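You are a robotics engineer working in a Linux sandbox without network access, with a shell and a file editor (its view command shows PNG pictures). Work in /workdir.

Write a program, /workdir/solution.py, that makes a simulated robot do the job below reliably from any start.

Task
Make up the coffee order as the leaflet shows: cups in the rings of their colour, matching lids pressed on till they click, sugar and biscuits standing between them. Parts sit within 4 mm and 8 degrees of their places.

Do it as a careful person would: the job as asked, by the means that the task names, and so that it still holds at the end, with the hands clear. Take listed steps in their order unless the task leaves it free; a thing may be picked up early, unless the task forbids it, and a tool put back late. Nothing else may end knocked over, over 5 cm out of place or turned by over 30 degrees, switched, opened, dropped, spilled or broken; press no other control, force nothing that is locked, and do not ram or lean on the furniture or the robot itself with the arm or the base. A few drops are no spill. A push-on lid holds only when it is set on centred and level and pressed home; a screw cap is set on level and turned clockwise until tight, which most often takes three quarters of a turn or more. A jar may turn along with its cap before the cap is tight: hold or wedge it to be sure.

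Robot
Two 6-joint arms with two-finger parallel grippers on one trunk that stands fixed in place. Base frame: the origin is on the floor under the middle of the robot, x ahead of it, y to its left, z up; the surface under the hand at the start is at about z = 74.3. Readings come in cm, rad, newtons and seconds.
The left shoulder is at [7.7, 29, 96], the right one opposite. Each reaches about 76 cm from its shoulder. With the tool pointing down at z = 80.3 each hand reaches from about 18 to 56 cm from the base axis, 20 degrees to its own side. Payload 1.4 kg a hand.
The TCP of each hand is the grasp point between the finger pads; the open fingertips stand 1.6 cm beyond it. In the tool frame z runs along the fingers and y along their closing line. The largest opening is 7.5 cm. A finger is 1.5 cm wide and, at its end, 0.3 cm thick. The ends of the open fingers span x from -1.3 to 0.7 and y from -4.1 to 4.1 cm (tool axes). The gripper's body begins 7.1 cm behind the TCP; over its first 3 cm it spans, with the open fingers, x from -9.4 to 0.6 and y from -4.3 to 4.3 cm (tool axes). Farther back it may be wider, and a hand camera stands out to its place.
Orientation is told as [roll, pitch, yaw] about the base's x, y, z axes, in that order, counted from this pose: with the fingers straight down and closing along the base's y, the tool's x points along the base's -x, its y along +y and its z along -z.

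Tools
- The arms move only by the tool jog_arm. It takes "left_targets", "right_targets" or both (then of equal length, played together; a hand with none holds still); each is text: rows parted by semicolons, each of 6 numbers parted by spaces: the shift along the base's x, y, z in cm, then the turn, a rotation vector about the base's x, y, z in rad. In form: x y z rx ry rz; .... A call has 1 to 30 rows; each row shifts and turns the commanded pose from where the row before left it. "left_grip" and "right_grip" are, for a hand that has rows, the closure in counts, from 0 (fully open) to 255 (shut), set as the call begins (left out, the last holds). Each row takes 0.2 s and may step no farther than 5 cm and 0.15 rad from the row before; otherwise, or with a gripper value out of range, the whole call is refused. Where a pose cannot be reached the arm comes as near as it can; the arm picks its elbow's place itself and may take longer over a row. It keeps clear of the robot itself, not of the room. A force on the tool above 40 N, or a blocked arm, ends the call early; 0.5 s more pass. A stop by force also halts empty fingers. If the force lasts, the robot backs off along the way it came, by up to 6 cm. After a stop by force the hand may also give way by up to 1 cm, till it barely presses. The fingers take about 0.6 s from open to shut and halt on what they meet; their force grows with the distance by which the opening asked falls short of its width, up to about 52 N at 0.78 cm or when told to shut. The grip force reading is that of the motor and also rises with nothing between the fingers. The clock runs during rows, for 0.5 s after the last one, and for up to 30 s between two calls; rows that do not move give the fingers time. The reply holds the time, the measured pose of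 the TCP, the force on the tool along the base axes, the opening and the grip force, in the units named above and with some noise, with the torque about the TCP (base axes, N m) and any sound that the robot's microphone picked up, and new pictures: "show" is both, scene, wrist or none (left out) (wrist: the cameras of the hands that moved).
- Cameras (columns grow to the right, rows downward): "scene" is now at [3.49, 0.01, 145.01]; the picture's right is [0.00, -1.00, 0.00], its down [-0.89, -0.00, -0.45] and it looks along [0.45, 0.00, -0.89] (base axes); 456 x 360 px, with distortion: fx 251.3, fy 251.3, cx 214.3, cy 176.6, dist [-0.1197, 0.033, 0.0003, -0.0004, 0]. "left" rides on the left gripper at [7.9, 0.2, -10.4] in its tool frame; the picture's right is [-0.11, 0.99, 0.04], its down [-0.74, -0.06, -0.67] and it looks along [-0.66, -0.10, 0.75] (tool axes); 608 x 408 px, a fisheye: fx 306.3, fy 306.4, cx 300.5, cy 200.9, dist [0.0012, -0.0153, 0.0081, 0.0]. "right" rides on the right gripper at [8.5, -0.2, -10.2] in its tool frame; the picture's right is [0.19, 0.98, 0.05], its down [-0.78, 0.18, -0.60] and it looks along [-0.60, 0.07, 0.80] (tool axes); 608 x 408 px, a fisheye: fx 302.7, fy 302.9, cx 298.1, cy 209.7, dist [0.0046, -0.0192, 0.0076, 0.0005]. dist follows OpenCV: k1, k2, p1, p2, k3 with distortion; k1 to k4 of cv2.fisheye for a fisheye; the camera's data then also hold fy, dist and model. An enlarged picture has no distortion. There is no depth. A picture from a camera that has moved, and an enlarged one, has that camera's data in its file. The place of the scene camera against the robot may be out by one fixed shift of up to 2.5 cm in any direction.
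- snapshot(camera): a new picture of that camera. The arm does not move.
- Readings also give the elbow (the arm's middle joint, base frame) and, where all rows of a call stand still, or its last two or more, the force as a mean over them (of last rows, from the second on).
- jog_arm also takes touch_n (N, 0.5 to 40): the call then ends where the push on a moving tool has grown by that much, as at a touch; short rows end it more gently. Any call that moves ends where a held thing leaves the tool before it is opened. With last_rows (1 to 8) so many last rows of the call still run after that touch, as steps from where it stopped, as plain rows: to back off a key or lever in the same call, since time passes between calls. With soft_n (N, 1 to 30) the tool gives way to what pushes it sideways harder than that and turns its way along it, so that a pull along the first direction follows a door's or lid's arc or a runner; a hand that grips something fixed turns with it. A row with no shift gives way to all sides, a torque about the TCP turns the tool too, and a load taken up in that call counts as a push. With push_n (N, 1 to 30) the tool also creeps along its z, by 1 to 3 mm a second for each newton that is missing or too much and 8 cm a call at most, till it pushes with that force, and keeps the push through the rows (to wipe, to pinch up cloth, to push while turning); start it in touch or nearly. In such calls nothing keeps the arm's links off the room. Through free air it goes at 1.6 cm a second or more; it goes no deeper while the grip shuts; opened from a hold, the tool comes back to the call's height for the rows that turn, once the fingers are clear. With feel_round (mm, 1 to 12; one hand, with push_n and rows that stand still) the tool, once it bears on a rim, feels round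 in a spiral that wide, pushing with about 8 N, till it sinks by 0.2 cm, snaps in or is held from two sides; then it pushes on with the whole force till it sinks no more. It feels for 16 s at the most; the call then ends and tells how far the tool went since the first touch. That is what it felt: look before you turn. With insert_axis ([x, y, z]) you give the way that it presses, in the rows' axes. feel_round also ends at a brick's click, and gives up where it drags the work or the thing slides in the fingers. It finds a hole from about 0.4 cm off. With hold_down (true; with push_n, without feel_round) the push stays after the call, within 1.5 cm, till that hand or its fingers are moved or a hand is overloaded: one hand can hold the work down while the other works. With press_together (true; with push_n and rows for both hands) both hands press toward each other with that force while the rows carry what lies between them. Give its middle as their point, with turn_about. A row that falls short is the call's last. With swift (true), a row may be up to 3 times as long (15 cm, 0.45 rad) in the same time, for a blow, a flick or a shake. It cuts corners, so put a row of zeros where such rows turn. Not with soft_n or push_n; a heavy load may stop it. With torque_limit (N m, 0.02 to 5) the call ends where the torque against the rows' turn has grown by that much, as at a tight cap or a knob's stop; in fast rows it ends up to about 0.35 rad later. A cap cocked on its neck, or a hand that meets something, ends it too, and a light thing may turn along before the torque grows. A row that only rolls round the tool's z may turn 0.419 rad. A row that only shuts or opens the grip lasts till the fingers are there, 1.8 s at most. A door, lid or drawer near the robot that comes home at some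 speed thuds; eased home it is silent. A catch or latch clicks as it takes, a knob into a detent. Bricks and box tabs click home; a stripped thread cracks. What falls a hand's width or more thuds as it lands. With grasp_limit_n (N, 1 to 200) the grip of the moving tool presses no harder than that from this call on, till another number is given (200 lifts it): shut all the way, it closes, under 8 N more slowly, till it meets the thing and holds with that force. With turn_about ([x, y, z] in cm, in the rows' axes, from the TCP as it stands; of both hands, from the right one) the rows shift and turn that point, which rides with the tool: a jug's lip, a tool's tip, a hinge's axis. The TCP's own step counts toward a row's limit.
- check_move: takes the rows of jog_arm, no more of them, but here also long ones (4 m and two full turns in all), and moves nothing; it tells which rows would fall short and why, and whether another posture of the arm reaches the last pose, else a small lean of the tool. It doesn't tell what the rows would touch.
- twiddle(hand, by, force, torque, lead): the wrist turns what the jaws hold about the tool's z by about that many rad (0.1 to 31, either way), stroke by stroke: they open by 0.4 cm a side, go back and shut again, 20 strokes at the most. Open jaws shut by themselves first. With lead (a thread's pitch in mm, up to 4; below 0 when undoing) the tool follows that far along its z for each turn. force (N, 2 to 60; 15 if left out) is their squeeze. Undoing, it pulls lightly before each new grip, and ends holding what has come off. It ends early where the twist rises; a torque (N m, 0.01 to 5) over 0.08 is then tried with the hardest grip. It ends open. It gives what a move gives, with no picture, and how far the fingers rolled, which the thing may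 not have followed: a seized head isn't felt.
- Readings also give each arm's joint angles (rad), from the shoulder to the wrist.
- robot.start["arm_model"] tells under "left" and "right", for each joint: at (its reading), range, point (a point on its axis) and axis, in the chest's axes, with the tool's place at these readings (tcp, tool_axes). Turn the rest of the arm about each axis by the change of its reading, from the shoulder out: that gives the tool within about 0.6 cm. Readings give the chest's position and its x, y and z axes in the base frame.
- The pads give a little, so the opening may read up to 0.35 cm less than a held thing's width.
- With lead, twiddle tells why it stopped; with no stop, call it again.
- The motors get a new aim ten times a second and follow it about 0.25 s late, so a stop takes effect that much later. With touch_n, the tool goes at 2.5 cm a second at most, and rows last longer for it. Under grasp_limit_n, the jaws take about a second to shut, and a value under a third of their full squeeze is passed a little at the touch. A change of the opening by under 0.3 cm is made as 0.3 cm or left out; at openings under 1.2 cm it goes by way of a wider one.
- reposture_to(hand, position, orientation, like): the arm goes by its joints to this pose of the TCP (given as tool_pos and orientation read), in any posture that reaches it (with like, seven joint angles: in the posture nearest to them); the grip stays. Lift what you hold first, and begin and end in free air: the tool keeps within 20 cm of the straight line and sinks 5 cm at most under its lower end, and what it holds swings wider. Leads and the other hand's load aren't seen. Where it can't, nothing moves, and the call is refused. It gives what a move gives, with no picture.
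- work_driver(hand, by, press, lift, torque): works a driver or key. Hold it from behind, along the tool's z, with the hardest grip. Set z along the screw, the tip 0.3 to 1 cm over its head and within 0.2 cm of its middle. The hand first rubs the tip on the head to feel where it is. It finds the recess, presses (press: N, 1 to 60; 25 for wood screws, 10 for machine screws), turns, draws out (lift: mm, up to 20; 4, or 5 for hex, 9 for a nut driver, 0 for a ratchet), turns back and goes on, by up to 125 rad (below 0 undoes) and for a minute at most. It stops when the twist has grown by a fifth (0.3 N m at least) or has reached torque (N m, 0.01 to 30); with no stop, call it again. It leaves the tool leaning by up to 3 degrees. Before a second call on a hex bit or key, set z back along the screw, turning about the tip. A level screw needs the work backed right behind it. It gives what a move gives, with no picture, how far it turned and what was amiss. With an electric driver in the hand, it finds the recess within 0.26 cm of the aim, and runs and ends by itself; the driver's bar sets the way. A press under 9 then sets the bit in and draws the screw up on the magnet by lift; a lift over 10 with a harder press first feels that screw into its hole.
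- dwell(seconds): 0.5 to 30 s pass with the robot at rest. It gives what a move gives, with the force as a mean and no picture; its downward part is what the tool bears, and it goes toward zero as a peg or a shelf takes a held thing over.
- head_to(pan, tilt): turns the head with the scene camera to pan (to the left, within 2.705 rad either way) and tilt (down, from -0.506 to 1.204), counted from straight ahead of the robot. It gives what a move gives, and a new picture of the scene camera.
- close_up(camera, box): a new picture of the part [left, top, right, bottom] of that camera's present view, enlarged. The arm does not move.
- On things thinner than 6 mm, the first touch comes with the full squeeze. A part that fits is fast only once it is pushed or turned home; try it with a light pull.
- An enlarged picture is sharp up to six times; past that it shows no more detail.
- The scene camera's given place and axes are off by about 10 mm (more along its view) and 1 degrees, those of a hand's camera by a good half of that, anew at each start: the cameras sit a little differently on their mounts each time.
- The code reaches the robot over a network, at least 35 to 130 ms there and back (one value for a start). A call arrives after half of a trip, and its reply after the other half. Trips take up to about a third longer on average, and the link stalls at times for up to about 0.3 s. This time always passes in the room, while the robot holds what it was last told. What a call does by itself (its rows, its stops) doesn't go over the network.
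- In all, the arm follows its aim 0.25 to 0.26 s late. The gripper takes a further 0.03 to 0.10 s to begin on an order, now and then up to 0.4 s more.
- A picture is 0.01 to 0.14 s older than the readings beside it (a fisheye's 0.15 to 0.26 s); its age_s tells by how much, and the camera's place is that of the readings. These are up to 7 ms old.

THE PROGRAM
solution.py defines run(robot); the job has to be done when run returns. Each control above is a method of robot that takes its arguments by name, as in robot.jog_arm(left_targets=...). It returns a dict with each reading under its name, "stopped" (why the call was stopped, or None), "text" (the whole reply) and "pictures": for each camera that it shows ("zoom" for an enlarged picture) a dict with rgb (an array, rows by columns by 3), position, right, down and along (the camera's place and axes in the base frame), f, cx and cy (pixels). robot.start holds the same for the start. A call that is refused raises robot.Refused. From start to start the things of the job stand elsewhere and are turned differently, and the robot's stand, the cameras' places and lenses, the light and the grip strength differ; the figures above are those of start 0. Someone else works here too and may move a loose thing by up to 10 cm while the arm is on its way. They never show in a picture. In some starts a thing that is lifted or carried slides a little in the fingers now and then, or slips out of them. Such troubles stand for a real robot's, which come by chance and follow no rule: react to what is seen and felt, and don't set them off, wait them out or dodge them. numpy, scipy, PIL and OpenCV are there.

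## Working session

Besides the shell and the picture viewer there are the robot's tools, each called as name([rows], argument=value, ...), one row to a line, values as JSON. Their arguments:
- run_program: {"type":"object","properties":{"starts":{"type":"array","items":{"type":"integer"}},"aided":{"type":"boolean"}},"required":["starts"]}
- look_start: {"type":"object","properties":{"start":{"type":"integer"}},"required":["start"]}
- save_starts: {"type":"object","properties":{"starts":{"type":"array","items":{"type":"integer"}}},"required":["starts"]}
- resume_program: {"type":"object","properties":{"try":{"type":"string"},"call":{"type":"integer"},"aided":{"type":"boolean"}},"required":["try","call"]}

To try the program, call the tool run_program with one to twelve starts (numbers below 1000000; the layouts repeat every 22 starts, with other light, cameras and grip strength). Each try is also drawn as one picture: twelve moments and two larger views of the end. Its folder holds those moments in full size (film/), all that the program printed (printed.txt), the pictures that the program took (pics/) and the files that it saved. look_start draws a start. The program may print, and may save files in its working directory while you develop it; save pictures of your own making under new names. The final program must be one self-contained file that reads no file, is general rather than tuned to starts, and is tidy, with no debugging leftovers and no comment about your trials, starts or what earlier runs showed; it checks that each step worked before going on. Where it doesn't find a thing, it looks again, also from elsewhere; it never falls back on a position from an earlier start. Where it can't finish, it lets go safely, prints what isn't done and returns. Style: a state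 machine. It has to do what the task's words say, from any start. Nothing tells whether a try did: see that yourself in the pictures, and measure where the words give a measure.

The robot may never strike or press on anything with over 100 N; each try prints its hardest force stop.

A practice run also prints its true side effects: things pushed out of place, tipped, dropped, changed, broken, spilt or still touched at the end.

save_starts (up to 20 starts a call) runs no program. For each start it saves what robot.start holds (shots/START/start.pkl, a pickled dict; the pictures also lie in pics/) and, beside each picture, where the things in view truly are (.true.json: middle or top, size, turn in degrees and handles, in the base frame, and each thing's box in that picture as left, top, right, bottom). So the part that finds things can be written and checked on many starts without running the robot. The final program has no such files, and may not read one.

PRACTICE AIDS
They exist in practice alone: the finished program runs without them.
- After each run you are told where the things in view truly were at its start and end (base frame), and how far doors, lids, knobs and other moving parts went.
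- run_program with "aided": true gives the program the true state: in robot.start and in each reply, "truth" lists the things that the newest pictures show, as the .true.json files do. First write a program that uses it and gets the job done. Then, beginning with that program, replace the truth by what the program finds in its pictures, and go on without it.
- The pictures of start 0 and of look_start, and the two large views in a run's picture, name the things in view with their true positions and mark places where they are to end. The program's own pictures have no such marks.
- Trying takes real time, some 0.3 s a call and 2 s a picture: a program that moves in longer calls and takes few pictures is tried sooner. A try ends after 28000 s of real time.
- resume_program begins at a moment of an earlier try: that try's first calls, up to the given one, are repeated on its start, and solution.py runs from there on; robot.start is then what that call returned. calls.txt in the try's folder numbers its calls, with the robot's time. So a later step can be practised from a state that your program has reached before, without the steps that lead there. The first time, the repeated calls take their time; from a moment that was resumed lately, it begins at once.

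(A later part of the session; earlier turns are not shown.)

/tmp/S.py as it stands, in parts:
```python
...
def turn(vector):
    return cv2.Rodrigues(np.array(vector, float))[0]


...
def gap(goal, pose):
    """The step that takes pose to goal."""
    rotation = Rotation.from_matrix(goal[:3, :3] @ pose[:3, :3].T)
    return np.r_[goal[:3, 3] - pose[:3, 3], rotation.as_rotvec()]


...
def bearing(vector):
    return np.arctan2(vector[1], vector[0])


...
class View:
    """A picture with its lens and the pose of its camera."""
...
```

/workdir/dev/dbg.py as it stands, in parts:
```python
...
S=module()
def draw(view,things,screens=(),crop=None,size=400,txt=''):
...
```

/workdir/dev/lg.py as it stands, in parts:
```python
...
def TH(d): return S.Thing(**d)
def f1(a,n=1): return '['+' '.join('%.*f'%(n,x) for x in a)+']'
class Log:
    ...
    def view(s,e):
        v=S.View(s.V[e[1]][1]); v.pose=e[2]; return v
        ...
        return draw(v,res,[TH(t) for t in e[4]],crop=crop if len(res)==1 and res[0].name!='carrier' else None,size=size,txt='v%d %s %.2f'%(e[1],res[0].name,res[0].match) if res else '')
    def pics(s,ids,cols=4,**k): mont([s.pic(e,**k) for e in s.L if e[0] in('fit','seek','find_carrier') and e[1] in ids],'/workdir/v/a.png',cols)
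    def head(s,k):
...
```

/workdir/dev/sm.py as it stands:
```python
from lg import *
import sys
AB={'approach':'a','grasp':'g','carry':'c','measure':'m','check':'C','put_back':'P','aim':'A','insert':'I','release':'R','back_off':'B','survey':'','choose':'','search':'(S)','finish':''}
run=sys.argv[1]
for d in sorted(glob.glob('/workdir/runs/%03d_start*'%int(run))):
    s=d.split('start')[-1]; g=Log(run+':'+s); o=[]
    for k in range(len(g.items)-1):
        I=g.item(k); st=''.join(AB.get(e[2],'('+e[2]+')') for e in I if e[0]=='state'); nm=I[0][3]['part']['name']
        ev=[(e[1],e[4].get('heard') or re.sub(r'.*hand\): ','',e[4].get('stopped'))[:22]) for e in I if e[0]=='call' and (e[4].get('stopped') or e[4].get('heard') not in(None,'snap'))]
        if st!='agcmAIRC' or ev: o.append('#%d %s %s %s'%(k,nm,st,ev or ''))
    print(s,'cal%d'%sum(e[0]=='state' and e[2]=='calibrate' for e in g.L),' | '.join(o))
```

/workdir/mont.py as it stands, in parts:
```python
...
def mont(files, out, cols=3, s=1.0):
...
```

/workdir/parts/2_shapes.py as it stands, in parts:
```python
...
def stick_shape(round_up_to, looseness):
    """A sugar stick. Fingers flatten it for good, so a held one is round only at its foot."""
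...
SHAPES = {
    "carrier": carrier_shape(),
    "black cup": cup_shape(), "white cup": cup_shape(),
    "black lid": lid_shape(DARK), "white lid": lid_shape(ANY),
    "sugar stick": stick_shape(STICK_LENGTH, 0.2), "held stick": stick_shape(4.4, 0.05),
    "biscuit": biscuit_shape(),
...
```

run_program(starts=[44,45,46,47,48,49,51,52], aided=true)

```text
start 44: the program ran to its end; ended at 352 s after 236 calls; force stops 0; side effects: none; picture: runs/013_start44/film.png
truly, at the start (base frame, cm): cup carrier middle [36.4, -2.5, 75.8], turned -16.0 degrees; black piccolo cup middle [26.2, 21.5, 77.4], turned -111.0 degrees; black piccolo cup middle [38.2, 18.6, 77.4], turned -131.0 degrees; white piccolo cup middle [30.1, -21.4, 77.4], turned -76.0 degrees; white piccolo cup middle [40.7, -23.2, 77.4], turned -111.0 degrees; wrapped biscuit middle [55.5, 23.0, 78.6], turned 103.0 degrees; sugar stick middle [54.1, 29.0, 78.7]; wrapped biscuit middle [54.0, -27.8, 78.6], turned 73.0 degrees; sugar stick middle [53.1, -33.9, 78.7]; black piccolo lid middle [34.5, 34.2, 75.1], turned -78.0 degrees; black piccolo lid middle [45.3, 30.6, 75.1], turned -50.0 degrees; white piccolo lid middle [25.1, -34.5, 75.1], turned -20.0 degrees; white piccolo lid middle [36.5, -37.2, 75.1], turned 7.0 degrees; sugar caddy middle [53.6, -30.7, 75.6], turned -99.0 degrees; sugar caddy middle [54.8, 25.8, 75.6], turned -77.0 degrees; leaflet middle [67.3, -2.8, 87.7], turned -99.0 degrees
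truly, at the end (base frame, cm): cup carrier middle [36.5, -2.5, 75.8], turned -16.0 degrees; black piccolo cup middle [26.2, 21.5, 77.4], turned -111.0 degrees; black piccolo cup middle [38.2, 18.6, 77.4], turned -131.0 degrees; white piccolo cup middle [30.1, -21.4, 77.4], turned -76.0 degrees; white piccolo cup middle [40.7, -23.2, 77.4], turned -111.0 degrees; wrapped biscuit middle [34.8, -8.6, 78.4], turned -13.0 degrees; sugar stick middle [37.0, -0.5, 78.5]; wrapped biscuit middle [38.2, 3.6, 78.4], turned 164.0 degrees; sugar stick middle [35.8, -4.7, 78.5]; black piccolo lid middle [34.5, 34.2, 75.1], turned -78.0 degrees; black piccolo lid middle [45.3, 30.6, 75.1], turned -50.0 degrees; white piccolo lid middle [25.1, -34.5, 75.1], turned -20.0 degrees; white piccolo lid middle [36.5, -37.2, 75.1], turned 7.0 degrees; sugar caddy middle [53.5, -30.7, 75.6], turned -98.0 degrees
Not done: white cup, white lid, black cup, black lid, white cup, white lid, black cup, black lid
calls 236 views 101 real 485 cpu 27

start 45: the program ran to its end; ended at 359 s after 240 calls; force stops 0; side effects: none; picture: runs/013_start45/film.png
truly, at the start (base frame, cm): cup carrier middle [46.8, 9.0, 74.6], turned -96.0 degrees; black piccolo cup middle [32.0, 23.4, 76.1], turned -79.0 degrees; black piccolo cup middle [46.7, 28.8, 76.1], turned -94.0 degrees; white piccolo cup middle [32.3, -15.5, 76.1], turned -87.0 degrees; white piccolo cup middle [39.5, -18.3, 76.1], turned -111.0 degrees; wrapped biscuit middle [60.5, 31.5, 77.1], turned 132.0 degrees; sugar stick middle [56.6, 35.7, 77.2]; wrapped biscuit middle [61.7, -10.7, 77.1], turned 96.0 degrees; sugar stick middle [62.3, -16.3, 77.2]; black piccolo lid middle [32.7, 36.3, 73.9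], turned -48.0 degrees; black piccolo lid middle [46.5, 38.5, 73.9], turned -71.0 degrees; white piccolo lid middle [40.4, -27.8, 73.9], turned -25.0 degrees; white piccolo lid middle [50.1, -28.4, 73.9], turned 67.0 degrees; sugar caddy middle [58.7, 33.4, 74.4], turned -48.0 degrees
truly, at the end (base frame, cm): cup carrier middle [46.8, 9.0, 74.6], turned -96.0 degrees; black piccolo cup middle [32.0, 23.4, 76.1], turned -79.0 degrees; black piccolo cup middle [46.7, 28.8, 76.1], turned -94.0 degrees; white piccolo cup middle [32.3, -15.5, 76.1], turned -87.0 degrees; white piccolo cup middle [39.5, -18.3, 76.1], turned -111.0 degrees; wrapped biscuit middle [52.7, 8.4, 76.9], turned 85.0 degrees; sugar stick middle [49.0, 8.7, 76.9]; wrapped biscuit middle [40.9, 9.6, 76.9], turned 85.0 degrees; sugar stick middle [44.9, 9.3, 77.0]; black piccolo lid middle [32.7, 36.3, 73.9], turned -48.0 degrees; black piccolo lid middle [46.5, 38.5, 73.9], turned -71.0 degrees; white piccolo lid middle [40.4, -27.8, 73.9], turned -25.0 degrees; white piccolo lid middle [50.1, -28.4, 73.9], turned 67.0 degrees
Not done: white cup, white lid, black cup, black lid, white cup, white lid, black cup, black lid
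calls 240 views 101 real 485 cpu 28

start 46: the program ran to its end; ended at 401 s after 274 calls; force stops 0; side effects: none; picture: runs/013_start46/film.png
truly, at the start (base frame, cm): cup carrier middle [41.7, 6.3, 74.6], turned 90.0 degrees; black piccolo cup middle [30.7, 27.8, 76.1], turned 67.0 degrees; black piccolo cup middle [45.8, 25.5, 76.1], turned -69.0 degrees; white piccolo cup middle [40.6, -13.7, 76.1], turned -80.0 degrees; white piccolo cup middle [49.0, -13.6, 76.1], turned -92.0 degrees; wrapped biscuit middle [58.5, 28.5, 77.1], turned 115.0 degrees; sugar stick middle [56.2, 33.6, 77.2]; wrapped biscuit middle [63.5, -13.1, 77.1], turned 88.0 degrees; sugar stick middle [63.3, -18.7, 77.2]; black piccolo lid middle [33.1, 39.9, 74.0], turned -65.0 degrees; black piccolo lid middle [51.1, 45.0, 74.0], turned -62.0 degrees; white piccolo lid middle [40.9, -24.9, 74.0], turned -52.0 degrees; white piccolo lid middle [55.6, -27.4, 74.0], turned 100.0 degrees; sugar caddy middle [63.4, -15.7, 74.4], turned -92.0 degrees; sugar caddy middle [57.4, 30.9, 74.4], turned -65.0 degrees
truly, at the end (base frame, cm): cup carrier middle [41.7, 6.3, 74.6], turned 90.0 degrees; black piccolo cup middle [30.7, 27.8, 76.1], turned 67.0 degrees; black piccolo cup middle [45.8, 25.5, 76.1], turned -69.0 degrees; white piccolo cup middle [40.6, -13.7, 76.1], turned -80.0 degrees; white piccolo cup middle [49.0, -13.6, 76.1], turned -92.0 degrees; wrapped biscuit middle [47.3, 6.3, 76.9], turned 91.0 degrees; sugar stick middle [40.0, 6.0, 76.8]; wrapped biscuit middle [35.9, 6.3, 76.9], turned 90.0 degrees; sugar stick middle [43.7, 6.3, 77.0]; black piccolo lid middle [33.1, 39.9, 74.0], turned -65.0 degrees; black piccolo lid middle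 [51.1, 45.0, 74.0], turned -62.0 degrees; white piccolo lid middle [40.9, -24.9, 74.0], turned -52.0 degrees; white piccolo lid middle [55.6, -27.4, 74.0], turned 100.0 degrees
Not done: white cup, white lid, black cup, black lid, white cup, white lid, black cup, black lid
calls 274 views 117 real 532 cpu 33

start 47: the program ran to its end; ended at 359 s after 247 calls; force stops 0; side effects: none; picture: runs/013_start47/film.png
truly, at the start (base frame, cm): cup carrier middle [42.6, 0.1, 75.3], turned -175.0 degrees; black piccolo cup middle [36.1, 23.3, 76.8], turned -85.0 degrees; black piccolo cup middle [59.6, 15.6, 76.8], turned -60.0 degrees; white piccolo cup middle [31.6, -16.5, 76.8], turned -106.0 degrees; white piccolo cup middle [43.8, -19.2, 76.8], turned -37.0 degrees; wrapped biscuit middle [64.9, 26.1, 77.9], turned 86.0 degrees; sugar stick middle [65.1, 31.8, 78.0]; wrapped biscuit middle [66.2, -17.5, 77.9], turned 66.0 degrees; sugar stick middle [63.8, -22.7, 78.0]; black piccolo lid middle [41.4, 37.2, 74.6], turned 138.0 degrees; black piccolo lid middle [50.1, 27.3, 74.6], turned -92.0 degrees; white piccolo lid middle [39.4, -34.4, 74.6], turned -22.0 degrees; white piccolo lid middle [56.0, -32.3, 74.6], turned 60.0 degrees; sugar caddy middle [65.0, 28.8, 75.1], turned -92.0 degrees
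truly, at the end (base frame, cm): cup carrier middle [42.6, 0.0, 75.3], turned -175.0 degrees; black piccolo cup middle [36.1, 23.3, 76.8], turned -85.0 degrees; black piccolo cup middle [59.6, 15.6, 76.8], turned -60.0 degrees; white piccolo cup middle [31.6, -16.5, 76.8], turned -106.0 degrees; white piccolo cup middle [43.8, -19.2, 76.8], turned -37.0 degrees; wrapped biscuit middle [43.1, -5.8, 77.7], turned 4.0 degrees; sugar stick middle [42.8, -2.0, 77.8]; wrapped biscuit middle [42.1, 5.8, 77.7], turned -176.0 degrees; sugar stick middle [42.4, 2.0, 77.8]; black piccolo lid middle [41.4, 37.2, 74.6], turned 138.0 degrees; black piccolo lid middle [50.1, 27.3, 74.6], turned -92.0 degrees; white piccolo lid middle [39.4, -34.4, 74.6], turned -22.0 degrees; white piccolo lid middle [56.0, -32.3, 74.6], turned 60.0 degrees
Not done: white cup, white lid, black cup, black lid, white cup, white lid, black cup, black lid
calls 247 views 106 real 517 cpu 29

start 48: the program ran to its end; ended at 348 s after 235 calls; force stops 0; side effects: none; picture: runs/013_start48/film.png
truly, at the start (base frame, cm): cup carrier middle [33.3, 2.5, 75.9], turned -115.0 degrees; black piccolo cup middle [31.3, 21.9, 77.5], turned -101.0 degrees; black piccolo cup middle [39.0, 22.6, 77.5], turned -105.0 degrees; white piccolo cup middle [24.7, -18.9, 77.5], turned 180.0 degrees; white piccolo cup middle [49.6, -16.5, 77.5], turned -111.0 degrees; wrapped biscuit middle [52.6, 22.5, 78.6], turned 108.0 degrees; sugar stick middle [50.6, 28.1, 78.7]; wrapped biscuit middle [52.8, -26.4, 78.6], turned 111.0 degrees; sugar stick middle [54.8, -31.9, 78.7]; black piccolo lid middle [31.3, 34.6, 75.2], turned -51.0 degrees; black piccolo lid middle [42.8, 34.0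, 75.2], turned -155.0 degrees; white piccolo lid middle [23.8, -35.2, 75.2], turned 24.0 degrees; white piccolo lid middle [38.3, -27.7, 75.2], turned -6.0 degrees; sugar caddy middle [51.7, 25.1, 75.7], turned -70.0 degrees; sugar caddy middle [53.8, -29.0, 75.7], turned -69.0 degrees; leaflet middle [66.1, -1.1, 86.8], turned -88.0 degrees
truly, at the end (base frame, cm): cup carrier middle [33.4, 2.6, 75.9], turned -116.0 degrees; black piccolo cup middle [31.3, 21.9, 77.5], turned -101.0 degrees; black piccolo cup middle [39.0, 22.6, 77.5], turned -105.0 degrees; white piccolo cup middle [24.7, -18.9, 77.5], turned 180.0 degrees; white piccolo cup middle [49.6, -16.5, 77.5], turned -111.0 degrees; wrapped biscuit middle [39.0, -0.2, 78.4], turned 64.0 degrees; sugar stick middle [31.5, 3.5, 78.5]; wrapped biscuit middle [27.8, 5.4, 78.4], turned 65.0 degrees; sugar stick middle [35.3, 1.7, 78.5]; black piccolo lid middle [31.3, 34.6, 75.2], turned -51.0 degrees; black piccolo lid middle [42.8, 34.0, 75.2], turned -155.0 degrees; white piccolo lid middle [23.8, -35.2, 75.2], turned 24.0 degrees; white piccolo lid middle [38.3, -27.7, 75.2], turned -6.0 degrees
Not done: white cup, white lid, black cup, black lid, white cup, white lid, black cup, black lid
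calls 235 views 100 real 485 cpu 27

start 49: the program ran to its end; ended at 383 s after 247 calls; force stops 0; side effects: none; picture: runs/013_start49/film.png
truly, at the start (base frame, cm): cup carrier middle [46.0, 8.2, 75.1], turned 92.0 degrees; black piccolo cup middle [28.5, 25.2, 76.6], turned -66.0 degrees; black piccolo cup middle [37.0, 26.6, 76.6], turned -77.0 degrees; white piccolo cup middle [40.6, -18.8, 76.6], turned -69.0 degrees; white piccolo cup middle [50.0, -12.4, 76.6], turned -80.0 degrees; wrapped biscuit middle [61.6, 31.4, 77.7], turned 80.0 degrees; sugar stick middle [62.6, 37.0, 77.8]; wrapped biscuit middle [59.8, -23.7, 77.7], turned 107.0 degrees; sugar stick middle [61.4, -29.1, 77.8]; black piccolo lid middle [31.6, 38.9, 74.4], turned -94.0 degrees; black piccolo lid middle [48.5, 27.6, 74.4], turned -22.0 degrees; white piccolo lid middle [35.7, -28.2, 74.4], turned 22.0 degrees; white piccolo lid middle [51.4, -27.0, 74.4], turned 50.0 degrees; sugar caddy middle [62.1, 34.0, 74.9], turned -100.0 degrees; sugar caddy middle [60.5, -26.2, 74.9], turned -73.0 degrees
truly, at the end (base frame, cm): cup carrier middle [45.3, 7.7, 75.1], turned 92.0 degrees; black piccolo cup middle [28.5, 25.2, 76.6], turned -66.0 degrees; black piccolo cup middle [37.0, 26.6, 76.6], turned -77.0 degrees; white piccolo cup middle [40.6, -18.8, 76.6], turned -69.0 degrees; white piccolo cup middle [50.0, -12.4, 76.6], turned -80.0 degrees; wrapped biscuit middle [51.2, 8.1, 77.5], turned 92.0 degrees; sugar stick middle [58.2, 38.1, 74.3]; wrapped biscuit middle [39.4, 7.5, 77.5], turned 92.0 degrees; sugar stick middle [43.4, 7.6, 77.6]; black piccolo lid middle [31.6, 38.9, 74.4], turned -94.0 degrees; black piccolo lid middle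 [48.5, 27.6, 74.4], turned -22.0 degrees; white piccolo lid middle [35.7, -28.2, 74.4], turned 22.0 degrees; white piccolo lid middle [51.4, -27.0, 74.4], turned 50.0 degrees
Not done: white cup, white lid, black cup, black lid, white cup, white lid, black cup, black lid, sugar stick
calls 247 views 105 real 481 cpu 29

start 51: the program ran to its end; ended at 382 s after 267 calls; force stops 0; side effects: none; picture: runs/013_start51/film.png
truly, at the start (base frame, cm): cup carrier middle [33.3, 4.8, 75.2], turned -177.0 degrees; black piccolo cup middle [21.8, 23.5, 76.8], turned -96.0 degrees; black piccolo cup middle [36.4, 20.4, 76.8], turned -83.0 degrees; white piccolo cup middle [29.4, -17.5, 76.8], turned -80.0 degrees; white piccolo cup middle [37.9, -16.8, 76.8], turned -120.0 degrees; wrapped biscuit middle [52.6, 25.4, 77.9], turned 76.0 degrees; sugar stick middle [54.1, 31.2, 78.0]; wrapped biscuit middle [47.4, -26.0, 77.9], turned 75.0 degrees; sugar stick middle [45.9, -31.8, 78.0]; black piccolo lid middle [31.6, 36.1, 74.5], turned -142.0 degrees; black piccolo lid middle [44.2, 33.3, 74.5], turned -65.0 degrees; white piccolo lid middle [25.9, -31.3, 74.5], turned -13.0 degrees; white piccolo lid middle [34.9, -34.8, 74.5], turned 41.0 degrees; sugar caddy middle [53.3, 28.1, 75.0], turned -104.0 degrees; sugar caddy middle [46.7, -28.7, 75.0], turned -105.0 degrees; leaflet middle [66.2, 0.4, 87.9], turned -100.0 degrees
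truly, at the end (base frame, cm): cup carrier middle [33.4, 4.7, 75.2], turned -177.0 degrees; black piccolo cup middle [21.8, 23.5, 76.8], turned -96.0 degrees; black piccolo cup middle [36.4, 20.4, 76.8], turned -83.0 degrees; white piccolo cup middle [29.4, -17.5, 76.8], turned -80.0 degrees; white piccolo cup middle [37.9, -16.8, 76.8], turned -120.0 degrees; wrapped biscuit middle [33.8, -1.4, 77.7], turned 3.0 degrees; sugar stick middle [33.4, 2.6, 77.8]; wrapped biscuit middle [33.2, 10.9, 77.7], turned -177.0 degrees; sugar stick middle [33.4, 6.7, 77.5]; black piccolo lid middle [31.6, 36.1, 74.5], turned -142.0 degrees; black piccolo lid middle [44.2, 33.3, 74.5], turned -65.0 degrees; white piccolo lid middle [25.9, -31.3, 74.5], turned -13.0 degrees; white piccolo lid middle [34.9, -34.8, 74.5], turned 41.0 degrees; sugar caddy middle [46.7, -28.7, 75.0], turned -105.0 degrees
Not done: white cup, white lid, black cup, black lid, white cup, white lid, black cup, black lid
calls 267 views 116 real 532 cpu 28

start 52: the program ran to its end; ended at 374 s after 272 calls; force stops 0; side effects: none; picture: runs/013_start52/film.png
truly, at the start (base frame, cm): cup carrier middle [39.1, 3.1, 74.7], turned -96.0 degrees; black piccolo cup middle [30.8, 25.0, 76.4], turned 127.0 degrees; black piccolo cup middle [44.4, 24.6, 76.4], turned -85.0 degrees; white piccolo cup middle [32.4, -16.3, 76.4], turned -65.0 degrees; white piccolo cup middle [41.7, -16.9, 76.4], turned -10.0 degrees; wrapped biscuit middle [56.0, 30.4, 77.6], turned -94.0 degrees; sugar stick middle [55.8, 36.9, 77.7]; wrapped biscuit middle [53.6, -19.0, 77.6], turned 88.0 degrees; sugar stick middle [54.1, -25.4, 77.7]; black piccolo lid middle [31.1, 38.7, 73.9],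 turned -22.0 degrees; black piccolo lid middle [45.4, 35.1, 73.9], turned -58.0 degrees; white piccolo lid middle [27.4, -29.8, 73.9], turned 31.0 degrees; white piccolo lid middle [44.1, -33.7, 73.9], turned 52.0 degrees; sugar caddy middle [55.9, 33.4, 74.4], turned -88.0 degrees; leaflet middle [68.4, 2.9, 86.9], turned -90.0 degrees; sugar caddy middle [53.8, -22.0, 74.4], turned -86.0 degrees
truly, at the end (base frame, cm): cup carrier middle [39.1, 3.0, 74.7], turned -96.0 degrees; black piccolo cup middle [30.8, 25.0, 76.4], turned 127.0 degrees; black piccolo cup middle [44.4, 24.6, 76.4], turned -85.0 degrees; white piccolo cup middle [32.4, -16.3, 76.4], turned -65.0 degrees; white piccolo cup middle [41.7, -16.9, 76.4], turned -10.0 degrees; wrapped biscuit middle [45.7, 2.2, 77.3], turned -95.0 degrees; sugar stick middle [42.9, 0.9, 76.8]; wrapped biscuit middle [32.4, 3.8, 77.3], turned 84.0 degrees; sugar stick middle [36.8, 3.2, 77.5]; black piccolo lid middle [31.1, 38.7, 73.9], turned -22.0 degrees; black piccolo lid middle [45.4, 35.1, 73.9], turned -58.0 degrees; white piccolo lid middle [27.4, -29.8, 73.9], turned 31.0 degrees; white piccolo lid middle [44.1, -33.7, 73.9], turned 52.0 degrees
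Not done: white cup, white lid, black cup, black lid, white cup, white lid, black cup, black lid
calls 272 views 115 real 509 cpu 27
```

```bash
cd /workdir/dev && export OMP_NUM_THREADS=1 && python3 sm.py 13 && cat > s2.py <<'E'
from lg import *
import sys
run=sys.argv[1]; kind=sys.argv[2]; starts=sys.argv[3:] or sorted(d.split('start')[-1] for d in glob.glob('/workdir/runs/%03d_start*'%int(run)))
ims=[]
def tile(v,t,sc,txt,w=125,h=250):
    I=draw(v,[t],sc,crop=1.15,size=h); I=np.ascontiguousarray(I[:,(h-w)//2:(h+w)//2][::-1,::-1]); cv2.putText(I,txt,(1,12),0,.4,(0,255,255),1,cv2.LINE_AA); return I
for s in starts:
    g=Log(run+':'+s); var=None; T=[]
    for e in g.L:
        if e[0]=='var': var=e[1:]
        if e[0]=='state': st=e[2]
        if e[0]=='fit' and kind in e[5]['name']:
            t=TH(e[5]); sc=[TH(x) for x in e[4]]
            if var and kind=='stick': S.SHAPES['held stick']=S.stick_shape(var[0]-.6,.05)
            if st=='measure' and e[7]:
                o=S.View(g.V[e[7][0][0]][1]); o.pose=e[7][0][1]; Q=S.turn([0,0,S.bearing(t.position-e[2][:3,3])]); d=S.gap(t.pose,e[3]['pose'])
                T=[tile(g.view(e),t,sc,'%s %s'%(s,var or '')),tile(o,t,sc,'%.2f %s'%(t.match,f1(np.degrees(d[3:]@Q)[:2],0)))]
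            if st=='check' and T: ims.append(np.hstack(T+[tile(g.view(e),t,sc,'%.2f'%t.match)])); T=[]
mont(ims,'/workdir/v/a.png',4)
E
python3 s2.py 13 stick
```

```text
44 cal1 #0 sugar stick agcmAIRC [(52, 'the held thing left th')]
45 cal1 
46 cal1 #0 sugar stick agcmB  | #2 sugar stick agcmAIRC [(126, 'the held thing left th')] | #3 biscuit agcmAAIRC 
47 cal1 #0 sugar stick agcmAAIRC 
48 cal1 #1 sugar stick agcmAIRC [(100, 'the held thing left th')]
49 cal1 #1 sugar stick agcB(S)(S)  | #3 biscuit agcmAAIRC 
51 cal1 #1 sugar stick agcmAAIRC  | #2 biscuit agcmAAIRC  | #3 biscuit agcmAAIRC 
52 cal1 #0 sugar stick agcmAAIRC  | #1 sugar stick agcmAIRC [(111, 'the held thing left th')] | #2 biscuit agcmAAAIRC Traceback (most recent call last):
  File "/workdir/dev/s2.py", line 18, in <module>
    if st=='check' and T: ims.append(np.hstack(T+[tile(g.view(e),t,sc,'%.2f'%t.match)])); T=[]
                                     ~~~~~~~~~^^^^^^^^^^^^^^^^^^^^^^^^^^^^^^^^^^^^^^^^^
    return _nx.concatenate(arrs, 1, dtype=dtype, casting=casting)
           ~~~~~~~~~~~~~~~^^^^^^^^^^^^^^^^^^^^^^^^^^^^^^^^^^^^^^^
ValueError: all the input array dimensions except for the concatenation axis must match exactly, but along dimension 0, the array at index 0 has size 249 and the array at index 1 has size 250
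```

View /workdir/v/a.png

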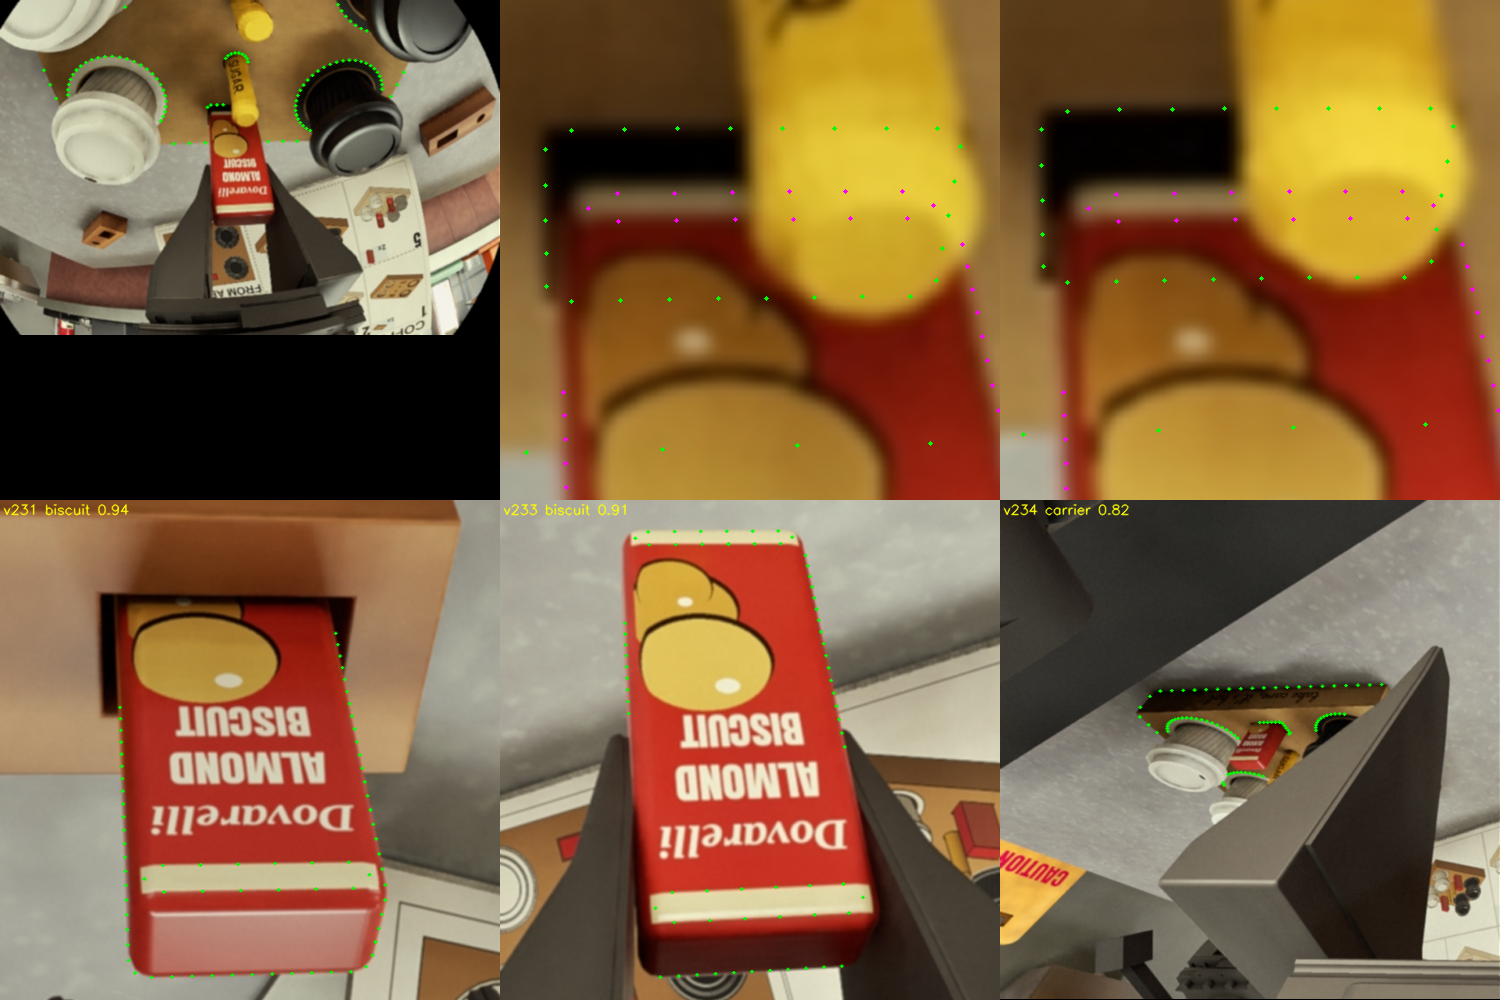

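```bash
cd /workdir; cat mk.sh; wc -l parts/*; cat dev/s2.py; cat dev/x3.py; cat dev/lg.py
```

```text
#!/bin/sh
# mk.sh [final|extra.py]
cd /workdir
if [ "$1" = final ]; then cat parts/*.py > solution.py; else cat parts/*.py dev/tail.py $1 > solution.py; fi
python3 -c "import ast;ast.parse(open('solution.py').read())" && wc -l solution.py
  143 parts/1_base.py
  424 parts/2_shapes.py
  303 parts/3_arm.py
  202 parts/4_plan.py
   86 parts/5_scene.py
  377 parts/6_job.py
 1535 total
from lg import *
import sys
run=sys.argv[1]; kind=sys.argv[2]; starts=sys.argv[3:] or sorted(d.split('start')[-1] for d in glob.glob('/workdir/runs/%03d_start*'%int(run)))
ims=[]
def tile(v,t,sc,txt,w=125,h=250):
    I=draw(v,[t],sc,crop=1.15,size=h); I=np.ascontiguousarray(I[:,(h-w)//2:(h+w)//2][::-1,::-1]); cv2.putText(I,txt,(1,12),0,.4,(0,255,255),1,cv2.LINE_AA); return I
for s in starts:
    g=Log(run+':'+s); var=None; T=[]
    for e in g.L:
        if e[0]=='var': var=e[1:]
        if e[0]=='state': st=e[2]
        if e[0]=='fit' and kind in e[5]['name']:
            t=TH(e[5]); sc=[TH(x) for x in e[4]]
            if var and kind=='stick': S.SHAPES['held stick']=S.stick_shape(var[0]-.6,.05)
            if st=='measure' and e[7]:
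                o=S.View(g.V[e[7][0][0]][1]); o.pose=e[7][0][1]; Q=S.turn([0,0,S.bearing(t.position-e[2][:3,3])]); d=S.gap(t.pose,e[3]['pose'])
                T=[tile(g.view(e),t,sc,'%s %s'%(s,var or '')),tile(o,t,sc,'%.2f %s'%(t.match,f1(np.degrees(d[3:]@Q)[:2],0)))]
            if st=='check' and T: ims.append(np.hstack(T+[tile(g.view(e),t,sc,'%.2f'%t.match)])); T=[]
mont(ims,'/workdir/v/a.png',4)

import re
_K = int(re.search(r"start(\d+)", os.getcwd()).group(1))
_VAR = [(4.4, .85), (5.8, .85), (4.4, .7), (5.8, .7), (5.2, .78)]
_ch = Job.choose
def _choose(self):
    self.setbacks.update({n: 99 for n in ("black cup", "white cup")})
    if self.setbacks["sugar stick"] > 2: self.setbacks["sugar stick"] = 99
    h, w = _VAR[(_K + 2 * sum(s.kind == "stick" and bool(s.part) for s in self.scene.seats)) % 5]
    HANDLING["stick"] = replace(HANDLING["stick"], height=h, shut_to=w); SHAPES["held stick"] = stick_shape(h - .6, .05)
    _LOG.append(("var", h, w))
    return _ch(self)
Job.choose = _choose
_in = Job.insert
def _insert(self):
    v = self.plan.arm.look(self.foot() + 2.2 * lattice((-1, 1), (-1, 1), (-.5, .7))); _LOG.append(("foot", v.n, v.pose.copy(), _plain(self.held.moved(self.plan.arm.pose())), self.plan.goal.copy()))
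    return _in(self)
Job.insert = _insert
from dbg import *
import re
NM={'black piccolo cup':'black cup','white piccolo cup':'white cup','black piccolo lid':'black lid','white piccolo lid':'white lid','wrapped biscuit':'biscuit','sugar stick':'sugar stick','sugar caddy':'caddy','cup carrier':'carrier'}
def TH(d): return S.Thing(**d)
def f1(a,n=1): return '['+' '.join('%.*f'%(n,x) for x in a)+']'
class Log:
    def __init__(s,run):
        d=glob.glob('/workdir/runs/%03d_start%s'%tuple(int(x) for x in run.split(':')))[0]; s.dir=d
        s.L,s.V,s.start=pickle.load(open(d+'/log.pkl','rb'))
        s.items=[]
        for i,e in enumerate(s.L):
            if e[0]=='state' and e[2]=='approach': s.items.append(i)
        s.items.append(len(s.L))
    def view(s,e):
        v=S.View(s.V[e[1]][1]); v.pose=e[2]; return v
    def arm(s,e):
        class F: pass
        R=F(); R.start=s.start; a=S.Arm(S.Link(R),e[3]['arm']); a.errors,a.mount,a.told_mount,_=e[5][a.name=='right']; return a
    def item(s,k): return s.L[s.items[k]:s.items[k+1]] if k>=0 else s.L[:s.items[0]]
    def pic(s,e,crop=1.3,size=330):
        v=s.view(e); res=[TH(t) for c,t in e[5]] if isinstance(e[5],list) else [TH(e[5])]
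        return draw(v,res,[TH(t) for t in e[4]],crop=crop if len(res)==1 and res[0].name!='carrier' else None,size=size,txt='v%d %s %.2f'%(e[1],res[0].name,res[0].match) if res else '')
    def pics(s,ids,cols=4,**k): mont([s.pic(e,**k) for e in s.L if e[0] in('fit','seek','find_carrier') and e[1] in ids],'/workdir/v/a.png',cols)
    def head(s,k):
        e=s.item(k)[0]; p=e[3]; g,r=p['grasp'],p['release']
        hd=lambda t:np.degrees(S.bearing(t[:3,1])-np.pi/2)
        return '#%d call %d %s %s merit %.1f lean %.0f at %s hd %.0f -> %s hd %.0f'%(k,e[1],p['part']['name'],p['arm'],p['merit'],np.degrees(np.arccos(-g[2,2])),f1(g[:2,3]),hd(g),f1(r[:2,3]),hd(r))
    def show(s,k,states=None,calls=True):
        I=s.item(k); a=s.arm(I[0]); h=a.name; print(s.head(k)); on=True; nm=I[0][3]['part']['name']; z0=I[0][4]['pose'][2,3]
        for e in I:
            if e[0]=='state':
                on=states is None and e[2] not in('survey','choose') or states is not None and e[2] in states
                if on: print('--',e[2])
            elif e[0]=='call' and h+'_tool_pos' in e[4]:
                r=e[4]; a.link.readings=r; a.told=a.read_pose(); k_=e[3]
                if not(on and calls): continue
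                rows=np.array([[float(x) for x in q.split()] for q in k_.get(h+'_targets','0 0 0 0 0 0').split(';')]); P=a.pose()[:3,3]
                T=[t for t in r.get('truth',[]) if NM.get(t['name'])==nm]; t=min(T,key=lambda t:S.norm(P[:2]-t['centre'][:2])) if T else None
                ex={x:y for x,y in r.items() if not re.match('left_|right_|chest|head |t$|text|truth|.* joints allow|stops so|stopped in',x) and y is not None}
                print(e[1],f1(rows.sum(0)[:3],2),{x.replace(h+'_',''):y for x,y in k_.items() if 'targets' not in x} or '','->',f1(P-[0,0,z0],2),'F',f1(r[h+'_ft_force'],0),'w%.2f g%.0f'%(r[h+'_gripper_width'],r[h+'_grip_force']),'T'+f1(t['centre'])+str(t.get('tilt','')) if t else '',ex or '')
            elif e[0] in('fit','seek','find_carrier') and on:
                f=TH(e[5]); g=S.gap(f.pose,e[3]['pose'])
                print('     v%d %s m%.2f n%d d%s r%s at %s'%(e[1],f.name,f.match,f.seen,f1(g[:3],2),f1(np.degrees(g[3:])),f1(f.position-[0,0,z0],2)))
    def summary(s):
        for k in range(len(s.items)-1):
            I=s.item(k); st=''.join({'approach':'a','grasp':'g','carry':'c','measure':'m','check':'C','put_back':'P','aim':'A','insert':'I','release':'R','back_off':'B'}.get(e[2],'' if e[2] in('survey','choose') else '('+e[2]+')') for e in I if e[0]=='state')
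            ev=[(e[1],e[4].get('heard') or e[4].get('stopped')[15:70]) for e in I if e[0]=='call' and (e[4].get('stopped') or e[4].get('heard') not in(None,'snap'))]
            print(s.head(k),st,ev or '')
```

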